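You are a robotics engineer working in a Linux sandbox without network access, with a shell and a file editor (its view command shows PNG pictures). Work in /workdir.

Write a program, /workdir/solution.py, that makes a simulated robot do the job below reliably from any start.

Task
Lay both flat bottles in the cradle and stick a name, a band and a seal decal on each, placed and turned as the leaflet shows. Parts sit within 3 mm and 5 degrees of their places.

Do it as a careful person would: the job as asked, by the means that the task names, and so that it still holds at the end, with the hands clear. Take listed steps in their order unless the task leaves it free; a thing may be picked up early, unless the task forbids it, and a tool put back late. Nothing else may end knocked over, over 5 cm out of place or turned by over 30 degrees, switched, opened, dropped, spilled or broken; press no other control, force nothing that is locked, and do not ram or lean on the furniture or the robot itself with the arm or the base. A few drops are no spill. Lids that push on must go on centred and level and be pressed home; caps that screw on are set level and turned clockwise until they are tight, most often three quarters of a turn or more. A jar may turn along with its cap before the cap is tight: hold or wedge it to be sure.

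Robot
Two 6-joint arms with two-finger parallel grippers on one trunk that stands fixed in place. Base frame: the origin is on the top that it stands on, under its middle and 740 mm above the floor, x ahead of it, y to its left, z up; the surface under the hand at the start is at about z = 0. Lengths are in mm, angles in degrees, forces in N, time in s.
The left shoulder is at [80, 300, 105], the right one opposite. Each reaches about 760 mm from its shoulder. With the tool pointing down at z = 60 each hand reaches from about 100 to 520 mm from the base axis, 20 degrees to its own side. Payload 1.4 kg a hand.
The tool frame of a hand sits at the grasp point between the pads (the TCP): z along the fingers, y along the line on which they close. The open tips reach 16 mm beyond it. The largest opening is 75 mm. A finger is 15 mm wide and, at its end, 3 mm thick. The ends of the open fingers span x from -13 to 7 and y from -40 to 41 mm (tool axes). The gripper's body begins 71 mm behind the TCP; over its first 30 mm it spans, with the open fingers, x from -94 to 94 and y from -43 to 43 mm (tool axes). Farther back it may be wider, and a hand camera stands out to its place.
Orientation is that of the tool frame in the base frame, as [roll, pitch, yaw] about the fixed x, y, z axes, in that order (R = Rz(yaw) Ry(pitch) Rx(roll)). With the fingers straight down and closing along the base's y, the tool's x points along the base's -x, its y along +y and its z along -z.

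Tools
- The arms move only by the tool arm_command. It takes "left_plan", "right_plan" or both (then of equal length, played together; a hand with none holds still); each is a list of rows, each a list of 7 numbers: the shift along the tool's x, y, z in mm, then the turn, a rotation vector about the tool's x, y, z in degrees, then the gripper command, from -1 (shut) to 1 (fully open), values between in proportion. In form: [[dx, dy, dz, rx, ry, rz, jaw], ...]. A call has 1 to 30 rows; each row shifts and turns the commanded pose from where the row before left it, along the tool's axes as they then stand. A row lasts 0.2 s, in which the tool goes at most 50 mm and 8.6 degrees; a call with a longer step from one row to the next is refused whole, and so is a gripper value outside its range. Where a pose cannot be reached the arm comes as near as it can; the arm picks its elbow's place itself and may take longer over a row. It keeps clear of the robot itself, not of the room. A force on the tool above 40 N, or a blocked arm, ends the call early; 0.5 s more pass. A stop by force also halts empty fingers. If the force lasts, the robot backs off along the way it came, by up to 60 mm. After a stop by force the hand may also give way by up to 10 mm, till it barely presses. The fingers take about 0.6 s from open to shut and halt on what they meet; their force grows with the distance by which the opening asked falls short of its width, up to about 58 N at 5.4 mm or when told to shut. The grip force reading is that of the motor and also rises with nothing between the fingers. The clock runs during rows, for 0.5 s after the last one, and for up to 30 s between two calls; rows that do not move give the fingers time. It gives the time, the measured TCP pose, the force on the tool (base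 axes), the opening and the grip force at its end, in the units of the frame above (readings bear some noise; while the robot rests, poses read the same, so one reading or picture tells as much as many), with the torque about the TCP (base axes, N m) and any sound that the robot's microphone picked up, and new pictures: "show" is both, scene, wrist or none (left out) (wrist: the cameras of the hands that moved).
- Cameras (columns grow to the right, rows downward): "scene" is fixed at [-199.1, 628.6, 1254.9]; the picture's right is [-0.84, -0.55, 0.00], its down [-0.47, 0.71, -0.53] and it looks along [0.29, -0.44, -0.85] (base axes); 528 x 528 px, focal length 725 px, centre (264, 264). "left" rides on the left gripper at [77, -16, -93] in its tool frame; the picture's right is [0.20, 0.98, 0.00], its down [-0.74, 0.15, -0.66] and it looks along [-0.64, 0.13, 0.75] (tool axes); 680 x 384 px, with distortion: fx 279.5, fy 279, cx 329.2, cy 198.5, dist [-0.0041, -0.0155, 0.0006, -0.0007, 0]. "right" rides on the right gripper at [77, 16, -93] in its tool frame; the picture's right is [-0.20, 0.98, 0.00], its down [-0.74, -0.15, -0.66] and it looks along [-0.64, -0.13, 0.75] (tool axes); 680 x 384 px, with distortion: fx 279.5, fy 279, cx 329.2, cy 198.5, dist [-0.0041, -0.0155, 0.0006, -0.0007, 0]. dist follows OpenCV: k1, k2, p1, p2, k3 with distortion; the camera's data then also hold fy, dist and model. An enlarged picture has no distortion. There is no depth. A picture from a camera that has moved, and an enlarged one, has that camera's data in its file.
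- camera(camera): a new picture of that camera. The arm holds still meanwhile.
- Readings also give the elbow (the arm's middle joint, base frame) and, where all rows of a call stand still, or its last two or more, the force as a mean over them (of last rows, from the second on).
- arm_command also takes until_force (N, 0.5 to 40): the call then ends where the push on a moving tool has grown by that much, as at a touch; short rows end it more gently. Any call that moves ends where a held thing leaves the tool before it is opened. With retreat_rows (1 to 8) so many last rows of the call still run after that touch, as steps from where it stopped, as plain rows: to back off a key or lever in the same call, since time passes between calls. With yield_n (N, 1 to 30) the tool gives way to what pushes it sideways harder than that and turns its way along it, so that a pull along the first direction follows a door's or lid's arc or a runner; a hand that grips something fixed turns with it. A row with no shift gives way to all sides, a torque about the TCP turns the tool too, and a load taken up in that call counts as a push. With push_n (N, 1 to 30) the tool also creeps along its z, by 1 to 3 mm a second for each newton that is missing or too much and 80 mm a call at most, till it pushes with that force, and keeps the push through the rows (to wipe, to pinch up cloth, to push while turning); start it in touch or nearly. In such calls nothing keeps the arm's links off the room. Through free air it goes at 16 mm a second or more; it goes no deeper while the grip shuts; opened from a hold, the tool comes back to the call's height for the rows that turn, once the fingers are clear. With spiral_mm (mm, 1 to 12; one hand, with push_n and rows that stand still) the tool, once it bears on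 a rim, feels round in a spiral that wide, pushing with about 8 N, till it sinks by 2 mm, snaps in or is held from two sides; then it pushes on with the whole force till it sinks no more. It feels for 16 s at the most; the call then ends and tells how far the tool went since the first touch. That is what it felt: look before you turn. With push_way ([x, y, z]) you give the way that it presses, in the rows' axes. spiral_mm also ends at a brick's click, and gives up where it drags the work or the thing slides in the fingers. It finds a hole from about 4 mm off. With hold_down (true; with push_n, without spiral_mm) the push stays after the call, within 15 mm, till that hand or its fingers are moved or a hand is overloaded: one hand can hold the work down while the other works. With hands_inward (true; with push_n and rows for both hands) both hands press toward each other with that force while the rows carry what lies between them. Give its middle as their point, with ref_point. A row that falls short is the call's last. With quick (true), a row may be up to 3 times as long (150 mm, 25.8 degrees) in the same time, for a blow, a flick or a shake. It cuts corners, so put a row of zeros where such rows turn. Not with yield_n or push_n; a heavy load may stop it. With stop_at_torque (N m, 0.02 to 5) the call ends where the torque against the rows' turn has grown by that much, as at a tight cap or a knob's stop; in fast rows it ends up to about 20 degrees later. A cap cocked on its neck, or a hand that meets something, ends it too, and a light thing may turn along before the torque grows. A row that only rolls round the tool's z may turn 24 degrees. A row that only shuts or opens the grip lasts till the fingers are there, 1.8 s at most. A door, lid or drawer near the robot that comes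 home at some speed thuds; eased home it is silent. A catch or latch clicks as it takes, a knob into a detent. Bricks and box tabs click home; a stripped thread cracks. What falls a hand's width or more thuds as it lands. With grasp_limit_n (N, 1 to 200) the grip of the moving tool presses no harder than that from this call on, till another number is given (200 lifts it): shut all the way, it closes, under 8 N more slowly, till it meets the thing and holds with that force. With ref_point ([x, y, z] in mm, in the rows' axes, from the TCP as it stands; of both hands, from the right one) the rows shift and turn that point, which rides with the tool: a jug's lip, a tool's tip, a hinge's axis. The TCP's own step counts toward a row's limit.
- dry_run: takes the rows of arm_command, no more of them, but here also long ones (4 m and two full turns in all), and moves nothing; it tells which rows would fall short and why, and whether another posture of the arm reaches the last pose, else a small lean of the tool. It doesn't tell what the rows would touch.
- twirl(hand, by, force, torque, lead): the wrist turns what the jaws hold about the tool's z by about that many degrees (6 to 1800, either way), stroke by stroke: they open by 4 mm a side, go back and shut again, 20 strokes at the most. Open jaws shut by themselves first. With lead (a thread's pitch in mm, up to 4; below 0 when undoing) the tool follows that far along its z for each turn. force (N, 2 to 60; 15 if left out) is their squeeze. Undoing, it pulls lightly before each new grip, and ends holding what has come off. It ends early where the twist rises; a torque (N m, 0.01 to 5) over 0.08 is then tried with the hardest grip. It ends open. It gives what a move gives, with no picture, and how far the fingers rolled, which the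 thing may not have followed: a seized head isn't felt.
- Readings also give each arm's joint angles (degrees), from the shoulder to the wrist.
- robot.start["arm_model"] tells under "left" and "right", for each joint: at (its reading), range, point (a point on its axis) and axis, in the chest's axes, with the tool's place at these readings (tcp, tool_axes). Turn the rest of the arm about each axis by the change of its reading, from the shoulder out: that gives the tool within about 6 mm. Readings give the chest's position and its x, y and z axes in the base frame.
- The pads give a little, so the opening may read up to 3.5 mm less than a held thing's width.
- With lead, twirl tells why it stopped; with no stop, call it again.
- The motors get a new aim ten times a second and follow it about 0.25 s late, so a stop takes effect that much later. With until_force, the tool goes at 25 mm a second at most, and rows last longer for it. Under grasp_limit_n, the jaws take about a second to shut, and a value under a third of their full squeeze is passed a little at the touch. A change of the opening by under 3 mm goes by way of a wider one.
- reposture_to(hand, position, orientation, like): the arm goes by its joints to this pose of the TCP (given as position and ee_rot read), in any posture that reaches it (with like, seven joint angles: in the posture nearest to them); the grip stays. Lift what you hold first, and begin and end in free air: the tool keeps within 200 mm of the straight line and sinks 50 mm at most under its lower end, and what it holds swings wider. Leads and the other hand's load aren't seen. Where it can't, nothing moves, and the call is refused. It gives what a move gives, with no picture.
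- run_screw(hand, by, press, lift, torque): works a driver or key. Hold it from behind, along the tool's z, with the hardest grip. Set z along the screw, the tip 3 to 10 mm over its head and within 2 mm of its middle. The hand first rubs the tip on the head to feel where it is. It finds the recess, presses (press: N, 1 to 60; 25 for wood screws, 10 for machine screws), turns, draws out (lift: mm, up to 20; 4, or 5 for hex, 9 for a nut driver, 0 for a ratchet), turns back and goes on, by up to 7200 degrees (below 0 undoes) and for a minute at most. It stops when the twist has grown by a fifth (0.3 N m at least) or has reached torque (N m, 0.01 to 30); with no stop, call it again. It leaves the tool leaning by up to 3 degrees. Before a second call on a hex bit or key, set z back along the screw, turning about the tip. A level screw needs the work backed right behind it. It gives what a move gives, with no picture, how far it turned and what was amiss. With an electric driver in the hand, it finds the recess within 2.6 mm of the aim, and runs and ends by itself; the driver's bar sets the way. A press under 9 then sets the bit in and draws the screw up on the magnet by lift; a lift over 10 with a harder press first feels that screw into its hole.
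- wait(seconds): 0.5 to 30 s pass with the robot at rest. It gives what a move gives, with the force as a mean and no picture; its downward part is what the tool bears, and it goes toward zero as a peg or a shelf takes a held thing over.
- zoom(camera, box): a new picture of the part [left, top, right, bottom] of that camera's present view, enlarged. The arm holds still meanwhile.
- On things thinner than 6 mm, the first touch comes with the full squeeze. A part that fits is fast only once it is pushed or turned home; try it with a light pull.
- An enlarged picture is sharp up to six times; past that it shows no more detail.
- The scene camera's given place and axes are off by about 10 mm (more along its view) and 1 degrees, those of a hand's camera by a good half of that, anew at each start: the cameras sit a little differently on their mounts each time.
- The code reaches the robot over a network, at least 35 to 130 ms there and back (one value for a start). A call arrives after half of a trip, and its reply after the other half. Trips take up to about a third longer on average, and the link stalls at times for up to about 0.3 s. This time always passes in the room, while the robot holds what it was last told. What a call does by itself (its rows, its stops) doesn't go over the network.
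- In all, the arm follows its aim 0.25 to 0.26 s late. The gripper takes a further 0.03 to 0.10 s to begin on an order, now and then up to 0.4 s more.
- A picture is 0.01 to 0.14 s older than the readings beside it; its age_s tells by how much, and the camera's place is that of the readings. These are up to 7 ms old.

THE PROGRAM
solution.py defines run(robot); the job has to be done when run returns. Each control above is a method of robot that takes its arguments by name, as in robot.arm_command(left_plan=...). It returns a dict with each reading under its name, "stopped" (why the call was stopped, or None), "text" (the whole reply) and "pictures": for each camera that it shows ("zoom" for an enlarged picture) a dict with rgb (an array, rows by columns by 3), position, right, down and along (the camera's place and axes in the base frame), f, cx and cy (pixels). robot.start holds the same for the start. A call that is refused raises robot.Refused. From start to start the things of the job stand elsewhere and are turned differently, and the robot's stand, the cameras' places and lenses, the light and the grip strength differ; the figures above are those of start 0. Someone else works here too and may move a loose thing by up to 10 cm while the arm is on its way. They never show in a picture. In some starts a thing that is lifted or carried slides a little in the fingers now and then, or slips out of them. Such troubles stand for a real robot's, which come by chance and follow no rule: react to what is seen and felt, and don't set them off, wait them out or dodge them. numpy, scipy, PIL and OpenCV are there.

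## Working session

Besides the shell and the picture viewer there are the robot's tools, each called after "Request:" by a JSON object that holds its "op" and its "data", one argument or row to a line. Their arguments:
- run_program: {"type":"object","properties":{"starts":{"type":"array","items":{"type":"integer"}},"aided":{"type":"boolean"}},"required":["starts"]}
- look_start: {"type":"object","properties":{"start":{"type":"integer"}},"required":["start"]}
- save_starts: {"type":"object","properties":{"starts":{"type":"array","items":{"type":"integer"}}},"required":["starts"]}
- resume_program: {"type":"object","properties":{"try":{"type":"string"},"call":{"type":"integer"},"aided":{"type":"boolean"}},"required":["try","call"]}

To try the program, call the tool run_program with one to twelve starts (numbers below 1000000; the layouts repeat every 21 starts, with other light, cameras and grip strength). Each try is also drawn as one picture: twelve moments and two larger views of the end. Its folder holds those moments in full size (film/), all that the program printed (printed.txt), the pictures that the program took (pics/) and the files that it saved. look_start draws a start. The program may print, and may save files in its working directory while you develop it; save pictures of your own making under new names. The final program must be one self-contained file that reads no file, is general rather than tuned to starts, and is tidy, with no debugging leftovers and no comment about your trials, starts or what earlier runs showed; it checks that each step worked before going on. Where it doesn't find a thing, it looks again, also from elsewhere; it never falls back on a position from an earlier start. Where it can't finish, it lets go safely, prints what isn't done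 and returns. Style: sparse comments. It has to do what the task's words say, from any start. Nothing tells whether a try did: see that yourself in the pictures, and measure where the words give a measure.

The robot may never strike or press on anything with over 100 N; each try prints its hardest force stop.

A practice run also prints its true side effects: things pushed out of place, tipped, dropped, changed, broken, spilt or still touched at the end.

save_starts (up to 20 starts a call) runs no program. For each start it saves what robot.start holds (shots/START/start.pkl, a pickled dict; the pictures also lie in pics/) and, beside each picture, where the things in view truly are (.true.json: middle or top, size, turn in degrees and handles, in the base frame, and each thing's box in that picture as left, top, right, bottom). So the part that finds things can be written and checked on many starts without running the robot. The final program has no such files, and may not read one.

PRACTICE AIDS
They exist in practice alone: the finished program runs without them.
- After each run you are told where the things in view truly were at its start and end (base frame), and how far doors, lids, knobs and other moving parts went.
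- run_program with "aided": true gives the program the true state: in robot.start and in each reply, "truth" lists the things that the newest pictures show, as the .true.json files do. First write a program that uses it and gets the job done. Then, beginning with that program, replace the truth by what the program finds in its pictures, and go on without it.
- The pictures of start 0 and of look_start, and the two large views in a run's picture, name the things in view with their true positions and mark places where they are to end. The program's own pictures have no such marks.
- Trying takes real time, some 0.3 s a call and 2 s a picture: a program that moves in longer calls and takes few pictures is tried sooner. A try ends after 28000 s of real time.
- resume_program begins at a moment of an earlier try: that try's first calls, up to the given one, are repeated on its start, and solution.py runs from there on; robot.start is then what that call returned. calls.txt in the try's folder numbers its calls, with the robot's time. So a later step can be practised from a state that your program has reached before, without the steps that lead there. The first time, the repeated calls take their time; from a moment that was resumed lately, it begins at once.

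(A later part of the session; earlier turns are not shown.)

```bash
cd /workdir && cat dev/kin.py dev/room.py dev/move.py
```

```text
import copy
import itertools
import math
from collections import namedtuple

import cv2
import numpy as np
from scipy.optimize import least_squares
from scipy.spatial.transform import Rotation

SIDE = {"left": 1, "right": -1}
OTHER = {"left": "right", "right": "left"}
LIMITS = np.array([[-148, 148], [-88, 118], [2, 175], [-88, 88], [2, 178], [-118, 118]], float)
WRIST_TO_TCP = np.array([44.0, 0.0, 166.3])


def rot(axis, deg):
    c, s = math.cos(math.radians(deg)), math.sin(math.radians(deg))
    if axis == "x":
        return np.array([[1, 0, 0], [0, c, -s], [0, s, c]])
    if axis == "y":
        return np.array([[c, 0, s], [0, 1, 0], [-s, 0, c]])
    return np.array([[c, -s, 0], [s, c, 0], [0, 0, 1]])


def pose(R=None, p=(0, 0, 0)):
    T = np.eye(4)
    if R is not None:
        T[:3, :3] = R
    T[:3, 3] = p
    return T


def flat_pose(x, y, yaw, z=0.0):
    return pose(rot("z", yaw), (x, y, z))


def inv(T):
    return pose(T[:3, :3].T, -T[:3, :3].T @ T[:3, 3])


def apply(T, pts):
    return np.asarray(pts, float) @ T[:3, :3].T + T[:3, 3]


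def twist(v):
    """Pose from a shift (mm) and a rotation vector (degrees)."""
    return pose(cv2.Rodrigues(np.radians(np.asarray(v[3:6], float)))[0], v[:3])


def untwist(T):
    return np.r_[T[:3, 3], np.degrees(Rotation.from_matrix(T[:3, :3]).as_rotvec())]


def yaw_of(T):
    return math.degrees(math.atan2(T[1, 0], T[0, 0]))


def wrap(deg):
    return (deg + 180.0) % 360.0 - 180.0


def between(A, B, share):
    """A place part of the way from one place on the table to another."""
    return flat_pose(*(A + (B - A) * share)[:2, 3], yaw_of(A) + share * wrap(yaw_of(B) - yaw_of(A)))


def apart(A, B):
    return float(np.linalg.norm((A - B)[:2, 3])), abs(wrap(yaw_of(A) - yaw_of(B)))


def link_frames(hand, q):
    """Frames after each joint, and the tool frame."""
    s = SIDE[hand]
    T1 = pose(rot("z", -s * q[0]), (60, 300 * s, 105))
    T2 = T1 @ pose(rot("y", q[1]), (20, 0, 0))
    T3 = T2 @ pose(rot("y", q[2]), (0, 0, 264))
    T4 = T3 @ pose(rot("y", q[3]), (-60, 0, 245))
    T5 = T4 @ pose(rot("x", s * (90 - q[4])), (0, 0, 74))
    T6 = T5 @ pose(rot("z", -s * q[5]))
    return [T1, T2, T3, T4, T5, T6, T6 @ pose(None, WRIST_TO_TCP)]


def forward(hand, q):
    return link_frames(hand, q)[-1]


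def inverse(hand, T):
    """Joint angles with the elbow up, or None where the wrist is out of reach."""
    s = SIDE[hand]
    w = T[:3, 3] - T[:3, :3] @ WRIST_TO_TCP - (60, 300 * s, 105)
    az = math.degrees(math.atan2(w[1], w[0]))
    M = rot("z", -az) @ T[:3, :3]
    side = math.degrees(math.asin(np.clip(-M[1, 2], -1, 1)))
    pitch = math.degrees(math.atan2(M[0, 2], M[2, 2]))
    pitch = (pitch + 30) % 360 - 30
    roll = math.degrees(math.atan2(M[1, 0], M[1, 1]))
    r = math.hypot(w[0], w[1]) - 20 - 74 * math.sin(math.radians(pitch))
    z = w[2] - 74 * math.cos(math.radians(pitch))
    a, b, d = 264.0, math.hypot(60, 245), math.hypot(r, z)
    if not abs(a - b) + 1 < d < a + b - 1:
        return None
    q2 = math.degrees(math.atan2(r, z) - math.acos((a * a + d * d - b * b) / (2 * a * d)))
    q3 = math.degrees(math.acos((d * d - a * a - b * b) / (2 * a * b)) + math.atan2(60, 245))
    return np.array([-s * az, q2, q3, pitch - q2 - q3, 90 - s * side, -s * roll])


def joint_room(q):
    return -99.0 if q is None else float(min((q - LIMITS[:, 0]).min(), (LIMITS[:, 1] - q).min()))


# ---------------------------------------------------------------- clearance and paths

LINK_BALLS = [  # frame index, centre, radius
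    (0, (0, 0, -65), 45), (0, (12, 0, -5), 50),
    (1, (0, 0, 55), 38), (1, (0, 0, 100), 34), (1, (0, 0, 145), 34), (1, (0, 0, 190), 36), (1, (0, 0, 230), 42),
    (2, (0, 0, 0), 48), (2, (-45, 0, 45), 42), (2, (-60, 0, 95), 30), (2, (-60, 0, 140), 28),
    (2, (-60, 0, 185), 30), (3, (0, 0, 0), 42), (3, (-35, 0, 40), 26), (3, (-58, 0, 74), 34),
    (3, (-82, 0, 74), 33), (5, (0, 0, 0), 34), (5, (0, 0, 32), 31), (5, (0, 0, 60), 31),
]
BODY_BALLS = [((x, y, -80), 15) for x in (-78, -52, -27, -3) for y in (-30, 0, 30)] + [
    ((-78, 0, -103), 16), ((5, 0, -120), 9), ((30, -6, -114), 9), ((55, -12, -108), 11), ((82, -17, -100), 19)]
BLADE_BALLS = [((1, 1.5, 11), 6), ((-1, 2, 1), 8), ((-3, 3, -11), 10), ((-3, 5, -26), 10), ((-18, 5, -26), 10),
               ((-3, 8, -43), 11), ((-28, 8, -43), 13), ((-3, 10, -60), 12), ((-28, 10, -60), 13),
               ((-52, 10, -58), 13), ((-75, 10, -64), 11)]
MAST = np.array([(0, 0, 10, 52), (0, 0, 55, 42)] + [(-0.36 * (z - 70), 0, z, 27) for z in range(90, 560, 30)], float)
N_LINK = len(LINK_BALLS)
N_TIP = 10  # the last balls are the ends of the two fingers
_link_frame = np.array([b[0] for b in LINK_BALLS])
_link_point = np.array([b[1] for b in LINK_BALLS], float)


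def hand_balls(hand, gap):
    blades = [(c[0], s * (c[1] + gap / 2), c[2], r) for c, r in BLADE_BALLS[::-1] for s in (1, -1)]
    return np.array([(c[0], c[1] * SIDE[hand], c[2], r) for c, r in BODY_BALLS] + blades, float)


def arm_balls(hand, q, tool):
    F = np.array(link_frames(hand, q))
    G = F[_link_frame]
    links = np.einsum("nij,nj->ni", G[:, :3, :3], _link_point) + G[:, :3, 3]
    return np.c_[np.r_[links, apply(F[-1], tool[:, :3])], np.r_[[b[2] for b in LINK_BALLS], tool[:, 3]]]


def ball_gaps(a, b):
    d = np.sqrt(((a[:, None, :3] - b[None, :, :3]) ** 2).sum(2))
    return (d - a[:, 3:] - b[:, 3]).min(1)


class Space:
    """Free space of one arm among boxes (pose, half sizes), the mast, the table and the other arm."""

    def __init__(self, hand, boxes, other, tool, base=np.eye(4), bias=np.zeros(6)):
        self.hand, self.tool, self.base, self.bias = hand, tool, base, bias
        self.into = np.array([inv(T) for T, _ in boxes])
        self.half = np.array([h for _, h in boxes], float)
        self.fixed = np.r_[MAST, other]

    def distance(self, p):
        out = np.abs(p @ self.into[:, :3, :3].transpose(0, 2, 1) + self.into[:, None, :3, 3]) - self.half[:, None]
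        d = np.linalg.norm(np.maximum(out, 0), axis=2) + np.minimum(out.max(2), 0)
        return np.minimum(d.min(0), p[:, 2])

    def room_gaps(self, q):
        b = arm_balls(self.hand, q + self.bias, self.tool)[2:]
        return self.distance(apply(self.base, b[:, :3])) - b[:, 3]

    def robot_gaps(self, q):
        b = arm_balls(self.hand, q, self.tool)
        gaps = ball_gaps(b[2:], self.fixed)
        gaps[11:] = np.minimum(gaps[11:], ball_gaps(b[13:], b[:7]))
        gaps[N_LINK - 2:] = np.minimum(gaps[N_LINK - 2:], ball_gaps(b[N_LINK:], b[7:11]))
        return gaps

    def clearance(self, q, tips=True):
        if joint_room(q) < 1.5:
            return -99.0
        room = self.room_gaps(q)
        return float(min(room.min() if tips else room[:-N_TIP].min(), self.robot_gaps(q).min() - 4))

    def line_free(self, a, b, need):
        n = int(np.abs((b - a) * (1, 1, 1, 0.7, 0.5, 0.4)).max() / 1.6) + 1
        order = sorted(range(1, n + 1), key=lambda k: -(k & -k))
        return all(self.clearance(a + (b - a) * k / n) >= need(a + (b - a) * k / n) for k in order)

    def path(self, start, goal, margin=18.0):
        """Joint path by two growing trees; the margin is relaxed close to tight ends."""
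        ends = [(q, min(self.clearance(q), margin) - 1.5) for q in (start, goal)]

        def need(q):
            return min([margin] + [c + 0.8 * max(np.abs(q - e).max() - 3, 0) for e, c in ends])

        if self.line_free(start, goal, need):
            return [start, goal]
        rng = np.random.default_rng(1)
        low = np.maximum(np.minimum(start, goal) - (35, 45, 35, 50, 40, 50), LIMITS[:, 0] + 4)
        high = np.minimum(np.maximum(start, goal) + (35, 15, 25, 25, 40, 50), LIMITS[:, 1] - 4)
        trees = [([start], [-1]), ([goal], [-1])]

        def grow(tree, target, reach):
            nodes, parents = tree
            i = int(np.argmin(np.linalg.norm(np.array(nodes) - target, axis=1)))
            step = target - nodes[i]
            new = nodes[i] + step * min(1.0, reach / (np.linalg.norm(step) + 1e-9))
            if not self.line_free(nodes[i], new, need):
                return False
            nodes.append(new)
            parents.append(i)
            return True

        def chain(tree):
            i, out = len(tree[0]) - 1, []
            while i >= 0:
                out.append(tree[0][i])
                i = tree[1][i]
            return out

        for k in range(900):
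            a, b = trees[k % 2], trees[1 - k % 2]
            if grow(a, rng.uniform(low, high), rng.choice((12, 30, 60))) and grow(b, a[0][-1], 1e3):
                way = chain(trees[0])[::-1] + chain(trees[1])[1:]
                break
        else:
            return None
        for _ in range(25):
            if len(way) < 3:
                break
            i, j = sorted(rng.choice(len(way) - 1, 2, replace=False))
            a, b = (way[n] + (way[n + 1] - way[n]) * rng.choice((0, rng.random(), 1)) for n in (i, j))
            if self.line_free(a, b, need):
                way = way[:i + 1] + [a, b] + way[j + 1:]
                way = [q for n, q in enumerate(way) if n == 0 or np.abs(q - way[n - 1]).max() > 1e-6]
        return way


def box(T, low, high):
    low, high = np.array(low, float), np.array(high, float)
    return T @ pose(None, (low + high) / 2), (high - low) / 2


# ---------------------------------------------------------------- moving the arms

TIP = np.array([-1.0, 0.0, 16.0])
SLACK = np.array([0.17, 0.38, 0.58, 0.6, 0.35, 0.29])  # how far each joint trails its command
DROOP = np.array([0.0, -0.05, -0.04, 0.0, 0.0, 0.0])
STIFFNESS = np.array([80.0, 80.0, 80.0, 10.0, 10.0, 10.0])  # N m per radian
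JOINT_SETS = [list(c) for n in (1, 2, 3, 4, 6) for c in itertools.combinations(range(6), n)]


class Trouble(Exception):
    pass


def read_pose(reply, hand):
    R = Rotation.from_euler("xyz", reply[hand + "_ee_rot"], degrees=True).as_matrix()
    return pose(R, reply[hand + "_position"])


def read_joints(reply, hand):
    q = np.delete(np.array(reply[hand + "_joint angles"], float), 2)
    solved = inverse(hand, read_pose(reply, hand))
    return q if solved is None or np.abs(solved - q).max() > 0.5 else (q + solved) / 2


def tip_error(now, goal):
    turn = untwist(pose(goal[:3, :3] @ now[:3, :3].T))[3:]
    return np.r_[apply(goal, TIP) - apply(now, TIP), turn]


def shifted(T, x=0.0, y=0.0, z=0.0):
    return pose(None, (x, y, z)) @ T


class Arms:
    """Keeps track of both arms' commands and brings the tools to true poses."""

    def __init__(self, robot):
        self.robot, self.reply = robot, robot.start
        self.cmd = {h: self.q(h) for h in SIDE}
        self.gap = {h: self.opening(h) for h in SIDE}
        self.adrift = set(SIDE)
        self.lens = {h: View(robot.start["pictures"][h]) for h in SIDE}
        self.belief = Belief({h: inv(read_pose(self.reply, h)) @ self.lens[h].told for h in SIDE})

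    def q(self, h):
        return read_joints(self.reply, h)

    def opening(self, h):
        return self.reply[h + "_finger_gap"]

    def stance(self, h):
        return Stance(h, self.q(h), self.cmd[h] - self.q(h), self.opening(h))

    def tool(self, h):
        return self.belief.tool(self.stance(h))

    def rows(self, h, start, plan, gaps):
        """Rows as the robot rounds them, and the command that they truly lead to."""
        aim, rows = forward(h, start), []
        for q, gap in zip(plan, gaps):
            v = untwist(inv(aim) @ forward(h, q))
            v = np.r_[v[:3].round(1), v[3:].round(2)]
            aim = aim @ twist(v)
            rows.append([*map(float, v), float(min(1.0, gap / 37.5 - 1))])
        end = inverse(h, aim)
        return rows, plan[-1] if end is None or np.abs(end - plan[-1]).max() > 0.5 else end

    def divided(self, h, a, b, mm):
        """Joint commands from a to b, in steps that fit into a row."""
        for n in itertools.count(int(np.abs(b - a).max() / 8) + 1):
            qs = [a + (b - a) * k / n for k in range(1, n + 1)]
            steps = np.array(self.rows(h, a, qs, [0] * n)[0])
            if np.linalg.norm(steps[:, :3], axis=1).max() < mm and np.linalg.norm(steps[:, 3:6], axis=1).max() < 8.2:
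                return qs

    def send(self, h, way, gaps=None, mm=35.0, **options):
        """Plays joint commands, at least one row for each; tells whether the arm went through with them."""
        legs = zip([self.cmd[h], *way], way, [self.gap[h]] * len(way) if gaps is None else gaps)
        plan, gaps = zip(*[(q, gap) for a, b, gap in legs for q in self.divided(h, a, b, mm)])
        before, done = self.q(h), True
        for k in range(0, len(plan), 30):
            rows, self.cmd[h] = self.rows(h, self.cmd[h], plan[k:k + 30], gaps[k:k + 30])
            self.reply = self.robot.arm_command(**{h + "_plan": rows}, **options)
            self.gap[h] = gaps[k + len(rows) - 1]
            if self.reply["stopped"] or "out of reach" in self.reply["text"]:
                note("stopped:", self.reply["stopped"] or self.reply["text"].split("out of reach")[-1][40:150].replace("\n", " "))
                self.cmd[h], done = self.q(h), False
                self.adrift.add(h)
                break
        self.belief.moved(h, np.abs(self.q(h) - before).max())
        return done

    def grip(self, h, gap, **options):
        self.send(h, [self.cmd[h]], [gap], **options)

    def resync(self, h):
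        """Rows are relative, so stops and rounding lead the command astray; this sets it anew as an absolute pose."""
        T = forward(h, self.cmd[h])
        position, angles = T[:3, 3].round(), Rotation.from_matrix(T[:3, :3]).as_euler("xyz", degrees=True).round(1)
        q = inverse(h, pose(Rotation.from_euler("xyz", angles, degrees=True).as_matrix(), position))
        if q is None:
            return
        try:
            self.reply = self.robot.reposture_to(hand=h, position=position.tolist(), orientation=angles.tolist(),
                                                 like=np.insert(q, 2, 0).tolist())
            self.cmd[h] = q
            self.adrift.discard(h)
        except self.robot.Refused:
            pass

    def follow(self, h, way, mm=35.0):
        """Goes along a path that is straight in the joints."""
        done = self.send(h, way[1:] + way[-1:], mm=mm)
        if done and h in self.adrift:
            self.resync(h)
        return done

    def glide(self, h, targets, mm=5.0, gaps=None, **options):
        """Goes in straight lines through true poses, each joint led by its slack. Gaps: one for each pose."""
        A, at, cmd, plan = self.tool(h), self.q(h), self.cmd[h], []
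        for T in targets:
            v = untwist(inv(A) @ T)
            n = 1 if gaps else int(max(np.linalg.norm(v[:3]) / mm, np.linalg.norm(v[3:]) / 4)) + 1
            for k in range(1, n + 1):
                q = self.belief.joints(h, A @ twist(v * k / n), cmd - at)
                if joint_room(q) < 0.3 or np.abs(q - at).max() > 25:
                    raise Trouble("a pose is out of reach")
                moving = np.abs(q - at) > 0.15
                cmd = np.where(moving, q + np.sign(q - at) * SLACK + DROOP, cmd)
                at = np.where(moving, q, at)
                plan.append(np.clip(cmd, LIMITS[:, 0] + 0.3, LIMITS[:, 1] - 0.3))
            A = T
        if gaps:
            return self.send(h, plan + plan[-1:], [self.gap[h], *gaps], **options)
        return self.send(h, plan + plan[-1:], **options)

    def settle(self, h, T, tol=0.9, tries=8):
        """Nudges as few joints as will do, since each one moves in small jerks. Gives the tip's distance."""
        weight = np.array([1, 1, 1, 0.55, 0.55, 0.55])
        for left in range(tries, -1, -1):
            miss = tip_error(self.tool(h), T)
            off = np.linalg.norm(miss[:3])
            if not left or off > 15 or (off < tol and np.linalg.norm(miss[3:]) < 1.5):
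                note("  settle", tries - left, miss.round(1))
                return off
            q, best = self.q(h), (np.inf, None)
            J = np.array([tip_error(forward(h, q), forward(h, q + e * 0.01)) * 100 * weight for e in np.eye(6)]).T
            for joints in JOINT_SETS:
                A, step = J[:, joints], np.zeros(6)
                step[joints] = np.linalg.solve(A.T @ A + 0.05 * np.eye(len(joints)), A.T @ (miss * weight))
                cost = np.sum((J @ step - miss * weight) ** 2) + 0.13 ** 2 * np.sum(A ** 2)
                if cost < best[0] and np.abs(step[joints]).min() > 0.12 and joint_room(q + step) > 1.1:
                    best = cost, step
            if best[1] is None:
                return off
            step, lag = best[1], self.cmd[h] - q - DROOP
            lead = np.maximum(SLACK, np.sign(step) * lag - 0.5 * np.abs(step)) * np.sign(step)
            cmd = q + DROOP + np.where(step != 0, step + lead, np.clip(lag, -0.6 * SLACK, 0.6 * SLACK))
            if not self.send(h, [cmd, cmd]):
                return off

    def bear(self, h, newtons):
        """Presses the fingertips straight down where they stand. Gives the force felt."""
        q = self.q(h)
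        sink = np.array([tip_error(forward(h, q + e * 0.01), forward(h, q))[2] * 100 for e in np.eye(6)])
        give = np.degrees(np.degrees(sink * newtons / 1000) / STIFFNESS)
        give = np.clip(q + give + np.tanh(give / 0.3) * SLACK, LIMITS[:, 0] + 0.3, LIMITS[:, 1] - 0.3) - q
        n = int(np.abs(give).max() / 2) + 3
        self.send(h, [q + give * min(k / n, 1) for k in range(1, n + 4)])
        note("  bear", self.reply[h + "_ft_force"], tip_error(forward(h, q), forward(h, self.q(h))).round(1))
        return self.reply[h + "_ft_force"][2]

    def ease(self, h):
        q, give = self.q(h), self.cmd[h] - self.q(h)
        n = int(np.abs(give).max() / 2) + 3
        self.send(h, [q + give * k / n for k in range(n - 1, -1, -1)])

    def reach(self, h, T, mm=5.0, tol=0.9, tries=8):
        if not self.glide(h, [T], mm):
            raise Trouble("the %s arm was stopped" % h)
        return self.settle(h, T, tol, tries)
```

```bash
cd /workdir && cat dev/plan.py dev/bottles.py dev/eyes.py
```

```text
# ---------------------------------------------------------------- choosing grips

Pinch = namedtuple("Pinch", "hand flip skew pick lay")
Grasp = namedtuple("Grasp", "hand flip lean along")
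PARK = np.array([-50, -15, 85, 70, 90, 0.0])
HOVER, DEPTH, BITE = 42.0, 7.0, 13.5
FINGER_EDGES = np.array([(x, y, z) for z in range(16, -36, -6) for y in (0, 2 + (16 - z) * 0.17)
                         for x in (6, -7 - (16 - z) * 0.6 - max(-6 - z, 0) * 0.3)])


def patch(T, a, b, z=30.0):
    return apply(T, [(i * a, j * b, z) for i in np.linspace(-1, 1, 5) for j in np.linspace(-1, 1, 5)])


def parked_balls(hand):
    return arm_balls(hand, PARK, hand_balls(hand, 75))


def finger_points(gap):
    return np.concatenate([(FINGER_EDGES + (0, gap / 2, 0)) * (1, s, 1) for s in (1, -1)])


def pinch_pose(frame, pinch, pitch, x, z, gap):
    """Tool pose with the lower finger's tip at (x, z) of a frame whose x runs along the decal, away from the hand."""
    R = rot("y", pitch) @ np.array([[0, 0, 1], [1, 0, 0], [0, 1, 0]]) @ rot("y", pinch.skew) @ rot("z", 180 * pinch.flip)
    return frame @ pose(R, (x, 0, z) + rot("y", pitch)[:, 2] * gap / 2 - R @ TIP)


def fold_frame(T, kind):
    """From a decal's middle to the line along which its pinched flap folds up."""
    return T @ pose(None, (DECALS[kind].flap - DECALS[kind].length / 2, 0, 0))


def ray(pitch):
    return np.array([-math.cos(math.radians(pitch)), math.sin(math.radians(pitch))])


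def pinch_depth(kind, pitch, skew):
    """Opening for the scoop, and how far the flap's end reaches past the middle of the fingertips."""
    flap, (back, up), corner = DECALS[kind].flap, ray(pitch), 6 * abs(math.sin(math.radians(skew)))
    depth = min(DEPTH, flap - 3.5 - corner, (-2 * flap * math.sin(math.radians(pitch - 10)) * back - 2) / up - corner)
    return ((depth + corner) * up + 2) / -back, depth


def scoop_path(kind, pitch, skew):
    """Openings, and places of the lower fingertip from behind the flap's end until the flap is ready to be pinched.

    The jaws shut in bites, each from the last place, since one long stroke would shove the decal along. They meet
    a little above the fold, so that they lift it instead of driving it into the liner."""
    flap, (gap, depth) = DECALS[kind].flap, pinch_depth(kind, pitch, skew)
    gaps = np.linspace(gap, 0, math.ceil(gap / BITE) + 1)
    raised = pitch - math.degrees(math.asin((gaps[-2] / 2 - 1.5) / flap))
    way = [flap * ray(raised * t) - depth * ray(pitch) for t in np.linspace(0, 1, 5)]
    return gaps, [way[0] - (6, 0), *way]


def fold_path(kind, pitch, stand):
    """Places of the fingertips from where the held decal lies flat up to where only its far end touches.

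    From the third on, the decal is too steep for its glue to take."""
    third, way = DECALS[kind].flap, [stand * ray(pitch)]
    for far, drag in zip((0, *np.linspace(18, pitch, 4)), (0, 0, 1.5, 3.5, 6)):
        way.append((2 * third + drag, 0) + third * (ray(far) + ray((pitch + 2 * far) / 3)) + way[0])
    return way


def skim_height(pitch, skew):
    """Height of the lower fingertip's inner edge as the finger just clears a surface."""
    back, up = ray(pitch)
    return 0.3 - 2 * back + 6 * abs(math.sin(math.radians(skew))) * up


class Planner(Eyes):
    """Knows the room and chooses how to hold things."""

    def boxes(self, without=None):
        thing, here, out = self.belief.thing, np.eye(4), []
        out.append(box(here, (480, -700, 0), (700, 700, 72)))
        if self.leaflet is None:
            out.append(box(pose(rot("y", 27), (345, 0, 0)), (0, -420, -20), (100, 420, 300)))
        else:
            out.append(box(self.leaflet @ pose(rot("y", 27)), (0, -214, -20), (100, 214, 300)))
        if any(key not in self.belief.known and key != without for key in THINGS):
            out.append(box(here, (60, -600, 0), (480, 600, 78)))
        for key in self.things():
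            if key == CRADLE:
                out.append(box(thing(key), (-96, -112, 0), (92, 112, BED_Z)))
                out.append(box(thing(key), (138, -60, 0), (162, 60, 56)))
                out += [box(thing(key), (x0, -112, 0), (x1, 112, 44)) for x0, x1 in ((-93, -62), (30, 80))]
            elif key == without:
                continue
            elif key[0] == "feeder":
                out.append(box(thing(key), (FEEDER_EDGE, -66, 0), (41, 66, LINER_Z)))
                out += [box(self.on_feeder(decal), (-DECALS[decal[0]].length / 2, -11, -1), (0, 11, 0.5))
                        for decal, (side, _) in self.slots.items() if side == key[1] and decal != without]
            else:
                out.append(box(thing(key), (-87, -29, 0), (87, 29, BOTTLE_TOP)))
        return out

    def space(self, h, gap=None, without=None, other=None):
        tool = hand_balls(h, self.gap[h] if gap is None else gap)
        if h in self.holding:
            tool, without = np.r_[self.holding[h][1], tool], self.holding[h][0]
        other = self.body(OTHER[h]) + (0, 0, 0, 15) if other is None else other
        B = self.belief
        return Space(h, self.boxes(without), other, tool, B.base(h, B.x), B.bias(self.stance(h), B.x))

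    def on_feeder(self, decal):
        side, T = self.slots[decal]
        return self.belief.thing(("feeder", side)) @ T

    def on_bottle(self, decal):
        d = DECALS[decal[0]]
        return self.belief.thing(("bottle", decal[1])) @ flat_pose(d.along, 0, d.turn, BOTTLE_TOP + 0.15)

    def strain(self, h, steps, without=None):
        """How awkward the worst of some (pose, gap) is for the arm: 0 if easy, None if out of the question."""
        parked, worst, spaces = parked_balls(OTHER[h]), 0.0, {}
        qs = [self.belief.joints(h, T) for T, _ in steps]
        if min(map(joint_room, qs)) < 1.8:
            return None
        for q, (T, gap) in zip(qs, steps):
            if gap not in spaces:
                spaces[gap] = self.space(h, gap, without, parked)
            room, robot = spaces[gap].room_gaps(q)[:-N_TIP].min(), spaces[gap].robot_gaps(q).min()
            fingers = spaces[gap].distance(apply(T, finger_points(gap))).min()
            if room < 6 or robot < 11 or fingers < 0.4:
                return None
            worst = max(worst, max(20 - room, 0) + max(28 - robot, 0) + 2 * max(8 - joint_room(q), 0))
        return worst

    def best_pitch(self, decal, pinch, place, picking, limit=np.inf):
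        """The least awkward pitch at which to take a decal from a place or to lay it there, and its cost."""
        kind, best = decal[0], (limit, None)
        for pitch in sorted(range(30, DECALS[kind].steepest + 1 if picking else 91, 5), key=lambda p: abs(p - 48)):
            price, (gap, depth) = 0.02 * (pitch - 48) ** 2, pinch_depth(kind, pitch, pinch.skew)
            flap = DECALS[kind].flap
            stand = flap - pinch_depth(kind, 50, pinch.skew)[1]
            flat = stand * ray(pitch)
            if picking:
                way = scoop_path(kind, pitch, pinch.skew)[1]
                tips = [(tip, gap) for tip in (way[0] + 22 * ray(pitch), way[0], way[1], way[-1])]
                tips += [(flat, 0), (flat + (0, DECALS[kind].length * 0.8), 0)]
                price += 4 * max(6 - depth - 3 * abs(math.sin(math.radians(pinch.skew))), 0) ** 2
                price += 15 * (pitch == DECALS[kind].steepest)
            else:
                skim = (-flap - 4, skim_height(pitch, pinch.skew))
                tips = [(flat, 0), (fold_path(kind, pitch, stand)[-1] + (0, 20), 0), (skim, 12)]
            if price < best[0] and (depth > 1 or not picking):
                steps = [(pinch_pose(fold_frame(place, kind), pinch, pitch, *tip, gap), gap) for tip, gap in tips]
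                strain = self.strain(pinch.hand, steps, decal)
                if strain is not None and price + strain < best[0]:
                    best = price + strain, pitch
        return best

    def supposing(self, key, T, question, *arguments):
        """The answer to a question if a thing stood at T."""
        i = self.belief.at[key]
        kept, self.belief.x[i] = self.belief.x[i], (*T[:2, 3], yaw_of(T))
        answer = question(*arguments)
        self.belief.x[i] = kept
        return answer

    def ways_to_lay(self, decal):
        """Pinches that would do at the bottle with the decal's feeder out of the way, and the least they cost."""
        options, feeder = [], ("feeder", self.slots[decal][0])
        for h, flip, skew in itertools.product(SIDE, (0, 1), range(-45, 46, 15)):
            pinch, extra = Pinch(h, flip, skew, 0, 0), 0.35 * abs(skew) + 3 * (h != decal[1])
            cost, pitch = self.supposing(feeder, flat_pose(-999, 0, 0), self.best_pitch, decal, pinch,
                                         self.on_bottle(decal), False)
            if pitch is not None:
                options.append((cost + extra, extra, pinch))
        return sorted(options)

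    def choose_pinch(self, decal, lays, limit=np.inf):
        best = (limit, None)
        for least, extra, pinch in lays:
            cost, pick = self.best_pitch(decal, pinch, self.on_feeder(decal), True, best[0] - least)
            if pick is not None:
                more, lay = self.best_pitch(decal, pinch, self.on_bottle(decal), False, best[0] - cost - extra)
                if lay is not None:
                    best = cost + more + extra, pinch._replace(pick=pick, lay=lay)
        return best

    def grasp_pose(self, bottle, grasp):
        R = rot("y", 180 + grasp.lean) @ rot("z", 180 * grasp.flip)
        return bottle @ pose(R, (grasp.along, 0, 22.5))

    def grasp_strain(self, key, bottle, grasp):
        T = self.grasp_pose(bottle, grasp)
        return self.strain(grasp.hand, [(T, 75), (shifted(T, z=HOVER), 75)], key)

    def choose_grasp(self, key, goal):
        options = []
        for h, flip, lean, along in itertools.product(SIDE, (0, 1), range(-36, 37, 9), (-10, -30, 8)):
            grasp = Grasp(h, flip, lean, along)
            cost = 0.25 * abs(lean) + 0.5 * abs(along + 10) + 4 * flip + 3 * (h != key[1])
            for place in (self.belief.thing(key), goal):
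                strain = self.grasp_strain(key, place, grasp)
                if strain is None:
                    break
                cost += strain
            else:
                options.append((cost, grasp))
        return sorted(options)

    def viewpoint(self, h, points, dist, steep=50, away=(), busy=()):
        """Joints from which the hand's camera has the points in sight, if possible not from the places `away`.

        The other arm is parked or else `busy`, filling these sets of balls in turn; the picture is due at the first."""
        mount, lens, middle, options = self.belief.mount(h), self.lens[h], points.mean(0), []
        mask, now, rng = finger_mask(lens, mount, self.gap[h], 4), self.q(h), self.rng
        for _ in range(6000 if busy else 3000):
            tilt, far = rng.uniform(0, steep), rng.uniform(0.85, 1.5 if busy else 1.3)
            D = rot("z", rng.uniform(0, 360)) @ rot("y", 180 - tilt)
            R = D @ rot("z", rng.uniform(0, 360)) @ rot("x", rng.uniform(-25, 8)) @ rot("y", rng.uniform(-22, 22))
            C = pose(R, middle - D[:, 2] * far * dist)
            q = inverse(h, C @ inv(mount))
            if joint_room(q) > 4:
                uv = lens.pixel(apply(inv(C), points))
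                seen = lens.inside(uv, 12) & (sample(mask, uv) < 0.5)
                if busy:
                    seen &= ~behind_balls(points - C[:3, 3], busy[0] - (*C[:3, 3], 0))
                crowd = sum(max(0.0, 1 - np.linalg.norm(C[:3, 3] - p) / (0.6 * dist)) for p in away)
                effort = 0.7 * tilt + 0.1 * np.abs(q - now).max() + 40 * abs(far - 1) + 80 * crowd
                options.append(((400 if busy else 150) * (1 - seen.mean()) + effort, C))
        space = self.space(h, other=np.concatenate(busy) + (0, 0, 0, 22) if busy else parked_balls(OTHER[h]))
        for cost, C in sorted(options, key=lambda o: o[0]):
            q = self.belief.joints(h, C @ inv(mount))
            if joint_room(q) > 3 and space.clearance(q) > 24:
                return cost, h, q
        return np.inf, h, None

    def lookout(self, decal, h, poses, away):
        """Joints from which the free hand sees the bottle and the decal's far part while hand h lays it."""
        d, tool = DECALS[decal[0]], hand_balls(h, 6)
        busy = [arm_balls(h, self.belief.joints(h, T), tool) for T in poses]
        part = patch(self.on_bottle(decal) @ pose(None, (d.flap / 2 + 4, 0, 0)), d.flap - 4, 11, 0)
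        return self.viewpoint(OTHER[h], np.r_[part, part, self.extent(("bottle", decal[1]))], 200, 55, away, busy)

    def extent(self, key):
        size = {"cradle": (85, 100, BED_Z), "feeder": (55, 66, LINER_Z), "bottle": (92, 34, BOTTLE_TOP)}[key[0]]
        return patch(self.belief.thing(key), *size)


# ---------------------------------------------------------------- the bottles

BOTTLE_BALLS = np.array([(x, y, 17, 19) for x in range(-72, 60, 22) for y in (-13, 13)] + [(75, 0, 17, 16)], float)


class Loader(Scout):
    """Lays the bottles in the cradle."""

    def seat_error(self, side):
        D = inv(self.seat(side)) @ self.belief.thing(("bottle", side))
        return np.r_[D[:3, 3], yaw_of(D)]

    def seated(self, side, slack=1.0):
        self.locate(("bottle", side))
        note("seat error", side, self.seat_error(side))
        return (np.abs(self.seat_error(side)) < np.array([2, 2, 1, 2]) * slack).all()

    def load(self, side):
        key = ("bottle", side)
        for attempt in range(7):
            try:
                if self.seated(side, 0.9 + attempt / 15):
                    return
                options = self.choose_grasp(key, self.seat(side))
                if not options:
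                    raise Trouble("no grasp fits")
                grasp, source = options[0][1], self.belief.thing(key)
                note("grasp", options[0])
                try:
                    self.take_bottle(key, grasp)
                    self.put_bottle(key, grasp.hand, lambda: self.seat(side), self.check_hold)
                except Trouble as trouble:
                    note("TROUBLE", trouble)
                    if grasp.hand in self.holding and self.opening(grasp.hand) > 50:
                        self.put_bottle(key, grasp.hand, lambda: source, lambda h: None)
                    raise
            except Trouble as trouble:
                note("TROUBLE", trouble)
                self.free_hands()
        raise Trouble("it won't lie in the cradle")

    def take_bottle(self, key, grasp):
        h, held = grasp.hand, ("held", grasp.hand)

        def goal(z=0.0):
            return shifted(self.grasp_pose(self.belief.thing(key), grasp), z=z)

        self.park(OTHER[h])
        self.grip(h, 75)
        self.travel_to(h, goal(HOVER))
        for height in (HOVER, HOVER, 0):
            self.reach(h, goal(height), 6, 1.5, 3)
            if not self.confirm(self.shoot(h), key):
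                raise Trouble("the bottle isn't where it was")
        if self.reach(h, goal(), 4, 1.5, 4) > 4:
            raise Trouble("the hand doesn't get down to the bottle")
        self.grip(h, 0, grasp_limit_n=200)
        if not 52 < self.opening(h) < 61:
            raise Trouble("the bottle wasn't grasped")
        seen, aimed = inv(self.tool(h)) @ self.belief.thing(key), inv(self.grasp_pose(np.eye(4), grasp))
        x, _, z = (inv(aimed) @ seen)[:3, 3]
        self.belief.rest[held] = aimed @ pose(None, (x, 0, z))
        self.belief.set(held, (1.5, 0.4, 1.5, 0.6, 1.5, 0.6))
        self.belief.rest[key] = 0.0
        self.belief.forget(key)
        self.holding[h] = key, np.c_[apply(self.belief.thing(held), BOTTLE_BALLS[:, :3]), BOTTLE_BALLS[:, 3]]
        if not self.glide(h, [shifted(self.tool(h), z=HOVER)], 8):
            raise Trouble("the bottle couldn't be lifted")
        self.check_hold(h)

    def check_hold(self, h):
        """Looks where the bottle sits in the fingers, and where the hand is."""
        view, held = self.shoot(h), ("held", h)
        for slide in (0.5, 4, 10):
            if self.opening(h) < 50:
                break
            self.belief.loosen(held, (slide, 0.05, slide, 0.05, slide, 0.05))
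            if held in self.update(view)[0]:
                note("held", self.belief.x[self.belief.at[held]])
                self.holding[h][1][:, :3] = apply(self.belief.thing(held), BOTTLE_BALLS[:, :3])
                return
        raise Trouble("the bottle isn't held as it should be")

    def put_bottle(self, key, h, place, check):
        held = ("held", h)

        def goal(x, z):
            return place() @ pose(None, (x, 0, z)) @ inv(self.belief.thing(held))

        self.travel_to(h, goal(3, HOVER))
        for x, z, tol in ((3, HOVER - 10, 2), (3, 22, 0.9), (1, 3, 0.9)):
            check(h)
            self.reach(h, goal(x, z), 4, tol, 5)
        check(h)
        self.reach(h, goal(0, 0), 2, 0.8, 5)
        self.glide(h, [goal(-1.5, 0)], 1)
        B, T = self.belief, self.tool(h) @ self.belief.thing(held)
        self.grip(h, 75)
        del self.holding[h]
        B.forget(held)
        B.set(key, (1.5, 1.5, 1), (T[0, 3], T[1, 3], yaw_of(T)))
        B.rest[key] = float(place()[2, 3])
        self.glide(h, [shifted(self.tool(h), z=HOVER)], 8)

    def free_hands(self):
        """Rises from wherever a step has failed; only a decal is kept hold of."""
        for h in SIDE:
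            if h in self.holding and self.holding[h][0][0] == "bottle":
                self.grip(h, 75)
                del self.holding[h]
                self.belief.forget(("held", h))
            for _ in range(6):
                if self.space(h).clearance(self.q(h)) > 15:
                    break
                try:
                    self.glide(h, [shifted(self.tool(h), z=12)], 6)
                except Trouble:
                    break


# ---------------------------------------------------------------- looking

class Eyes(Arms):
    """Finds the things and keeps the belief up to date."""

    def __init__(self, robot):
        super().__init__(robot)
        self.slots = {(kind, side): (side, flat_pose(*d.on_feeder, 0, LINER_Z + 0.3))
                      for kind, d in DECALS.items() for side in SIDE}
        self.holding, self.leaflet, self.rng = {}, None, np.random.default_rng(0)

    def things(self, h=None):
        return [k for k in THINGS + [("held", h)] if k in self.belief.known]

    def solids(self, key):
        if key == CRADLE:
            return cradle_solids([side for side in SIDE if not self.belief.rest.get(("bottle", side))])
        if key[0] == "feeder":
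            return feeder_solids(key, self.stock(key[1]))
        return [Solid(key, BOTTLE, "red", 18, 16 if key[0] == "bottle" and self.belief.rest[key] else -1)]

    def stock(self, side):
        return [(kind, T) for (kind, _), (feeder, T) in self.slots.items() if feeder == side]

    def seat(self, side):
        return self.belief.thing(CRADLE) @ pose(None, (SEAT_X, SIDE[side] * BED_Y, SEAT_Z))

    def body(self, h):
        return arm_balls(h, self.q(h), hand_balls(h, self.opening(h)))

    def shoot(self, h, points=None):
        """A picture from a hand's camera; an enlarged one of the points, if there are any."""
        if points is None:
            picture = self.robot.camera(camera=h)["pictures"][h]
        else:
            lens = self.lens[h]
            uv = lens.pixel(apply(inv(self.tool(h) @ self.belief.mount(h)), points))
            size = lens.size * np.clip((np.ptp(uv, axis=0) / lens.size).max(), 0.25, 0.9)
            corner = np.clip((uv.min(0) + uv.max(0) - size) / 2, 0, lens.size - size)
            picture = self.robot.zoom(camera=h, box=[int(v) for v in (*corner, *(corner + size))])["pictures"]["zoom"]
        view = View(picture, self.stance(h))
        view.balls = np.r_[MAST, self.body(OTHER[h]), self.body(h)[:12]]
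        return self.prepare(view)

    def prepare(self, view):
        h = view.stance.hand
        view.mask = finger_mask(view, self.belief.mount(h), view.stance.gap)
        view.screens = [(key, b) for key in self.things(h) for b in screens_of(key)]
        return view

    def accept(self, fit):
        self.belief.x, self.belief.P = fit.x, fit.P

    def find_fingers(self, views):
        """The camera's place on the hand, from the fingers' outline against the brighter backgrounds."""
        h, view = views[0].stance.hand, copy.copy(views[0])
        grey = np.sort([v.rgb.mean(2) for v in views], 0)[-2].astype(np.float32)
        view.maps = {"dark": -cv2.GaussianBlur(np.minimum(grey, np.median(grey[:190])), (0, 0), 0.6)}
        fit = self.belief.fit(view, finger_solids(h, view.stance.gap))
        good, tried = fit.hits.get(("fingers", h), (0, 1))
        note("fingers", h, good, tried, fit.x[self.belief.at[h, "mount"]])
        if good > 0.7 * tried:
            self.accept(fit)
        return good > 0.7 * tried

    def update(self, view, keys=None):
        """Fits the known things to a picture. Gives those that were confirmed and those that were missed."""
        keys, missed = self.things(view.stance.hand) if keys is None else keys, set()
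        for key in keys:
            self.belief.loosen(key, 0.04)
        while keys:
            fit = self.belief.fit(view, [s for key in keys for s in self.solids(key)])
            share = {key: good / tried for key, (good, tried) in fit.hits.items() if tried >= 12}
            note("  fit", {k: v.tolist() for k, v in fit.hits.items()}, round(fit.surprise, 1))
            if not share:
                break
            worst = min(share, key=share.get)
            if share[worst] > 0.3 and fit.surprise < 45:
                if sum(good for good, _ in fit.hits.values()) < 25:
                    break
                self.accept(fit)
                return {key for key, (good, tried) in fit.hits.items() if good >= max(25, tried / 2)}, missed
            keys = [key for key in share if key != worst]
            missed.add(worst)
        return set(), missed

    def region(self, key):
        x, y = PLAN[..., 0], PLAN[..., 1]
        region = (x > 40) & (x < 460)
        if key != CRADLE:
            middle = self.belief.thing(CRADLE)[1, 3] if CRADLE in self.belief.known else 0.0
            region &= SIDE[key[1]] * (y - middle) > 20
        for other in self.things():
            if other != key and other[0] == key[0]:
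                region &= np.linalg.norm(PLAN - self.belief.thing(other)[:2, 3], axis=2) > 70
        return region

    def guesses(self, view, key):
        """Places (x, y, yaw, level) where a thing may be, going by the colours in a picture."""
        z, parts = pattern(key[0], self.stock(key[-1]))
        plan = plan_view(view, self.belief.camera(view), z)
        yaws = range(-180, 180, 5) if key[0] == "feeder" and len(parts) > 2 else range(-90, 90, 5)
        score, (x, y, yaw) = best_match([plan], parts, yaws, self.region(key))
        places = [(x, y, yaw, 0.0)] if score > 0.55 else []
        if key[0] == "bottle" and places:
            places.append((*((x, y) - 26 * rot("z", yaw)[:2, 0]), wrap(yaw + 180), 0.0))
        if key[0] == "bottle" and CRADLE in self.belief.known:
            seat = self.seat(key[1])
            places.append((*seat[:2, 3], yaw_of(seat), SEAT_Z))
        return places

    def detect(self, view, key):
        """Looks for a thing anywhere in the picture, and takes it into the belief if its edges bear that out."""
        before, best = self.belief, (0.55, self.belief)
        view.screens = [s for s in view.screens if s[0] != key]
        for *place, level in self.guesses(view, key):
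            self.belief = copy.deepcopy(before)
            self.belief.set(key, (3.5, 3.5, 2.5), place)
            self.belief.rest[key] = level
            if not level:
                self.belief.attach(view, key)
            fit = self.belief.fit(view, self.solids(key))
            good, tried = fit.hits.get(key, (0, 1))
            share = good / tried - 0.06 * (key[0] == "bottle" and abs(place[2]) > 90)
            note("  detect", key, np.array(place), level, good, tried, fit.x[self.belief.at[key]])
            if good >= 40 and share > best[0]:
                self.accept(fit)
                best = share, self.belief
        self.belief = best[1]
        self.prepare(view)

    def find_leaflet(self, views):
        z, parts = pattern("leaflet")
        plans = [plan_view(v, self.belief.camera(v), z) for v in views]
        score, place = best_match(plans, parts, range(-30, 31, 3), PLAN[..., 0] > 300)
        note("leaflet", round(score, 2), place)
        self.leaflet = flat_pose(*place) if score > 0.4 else None
```

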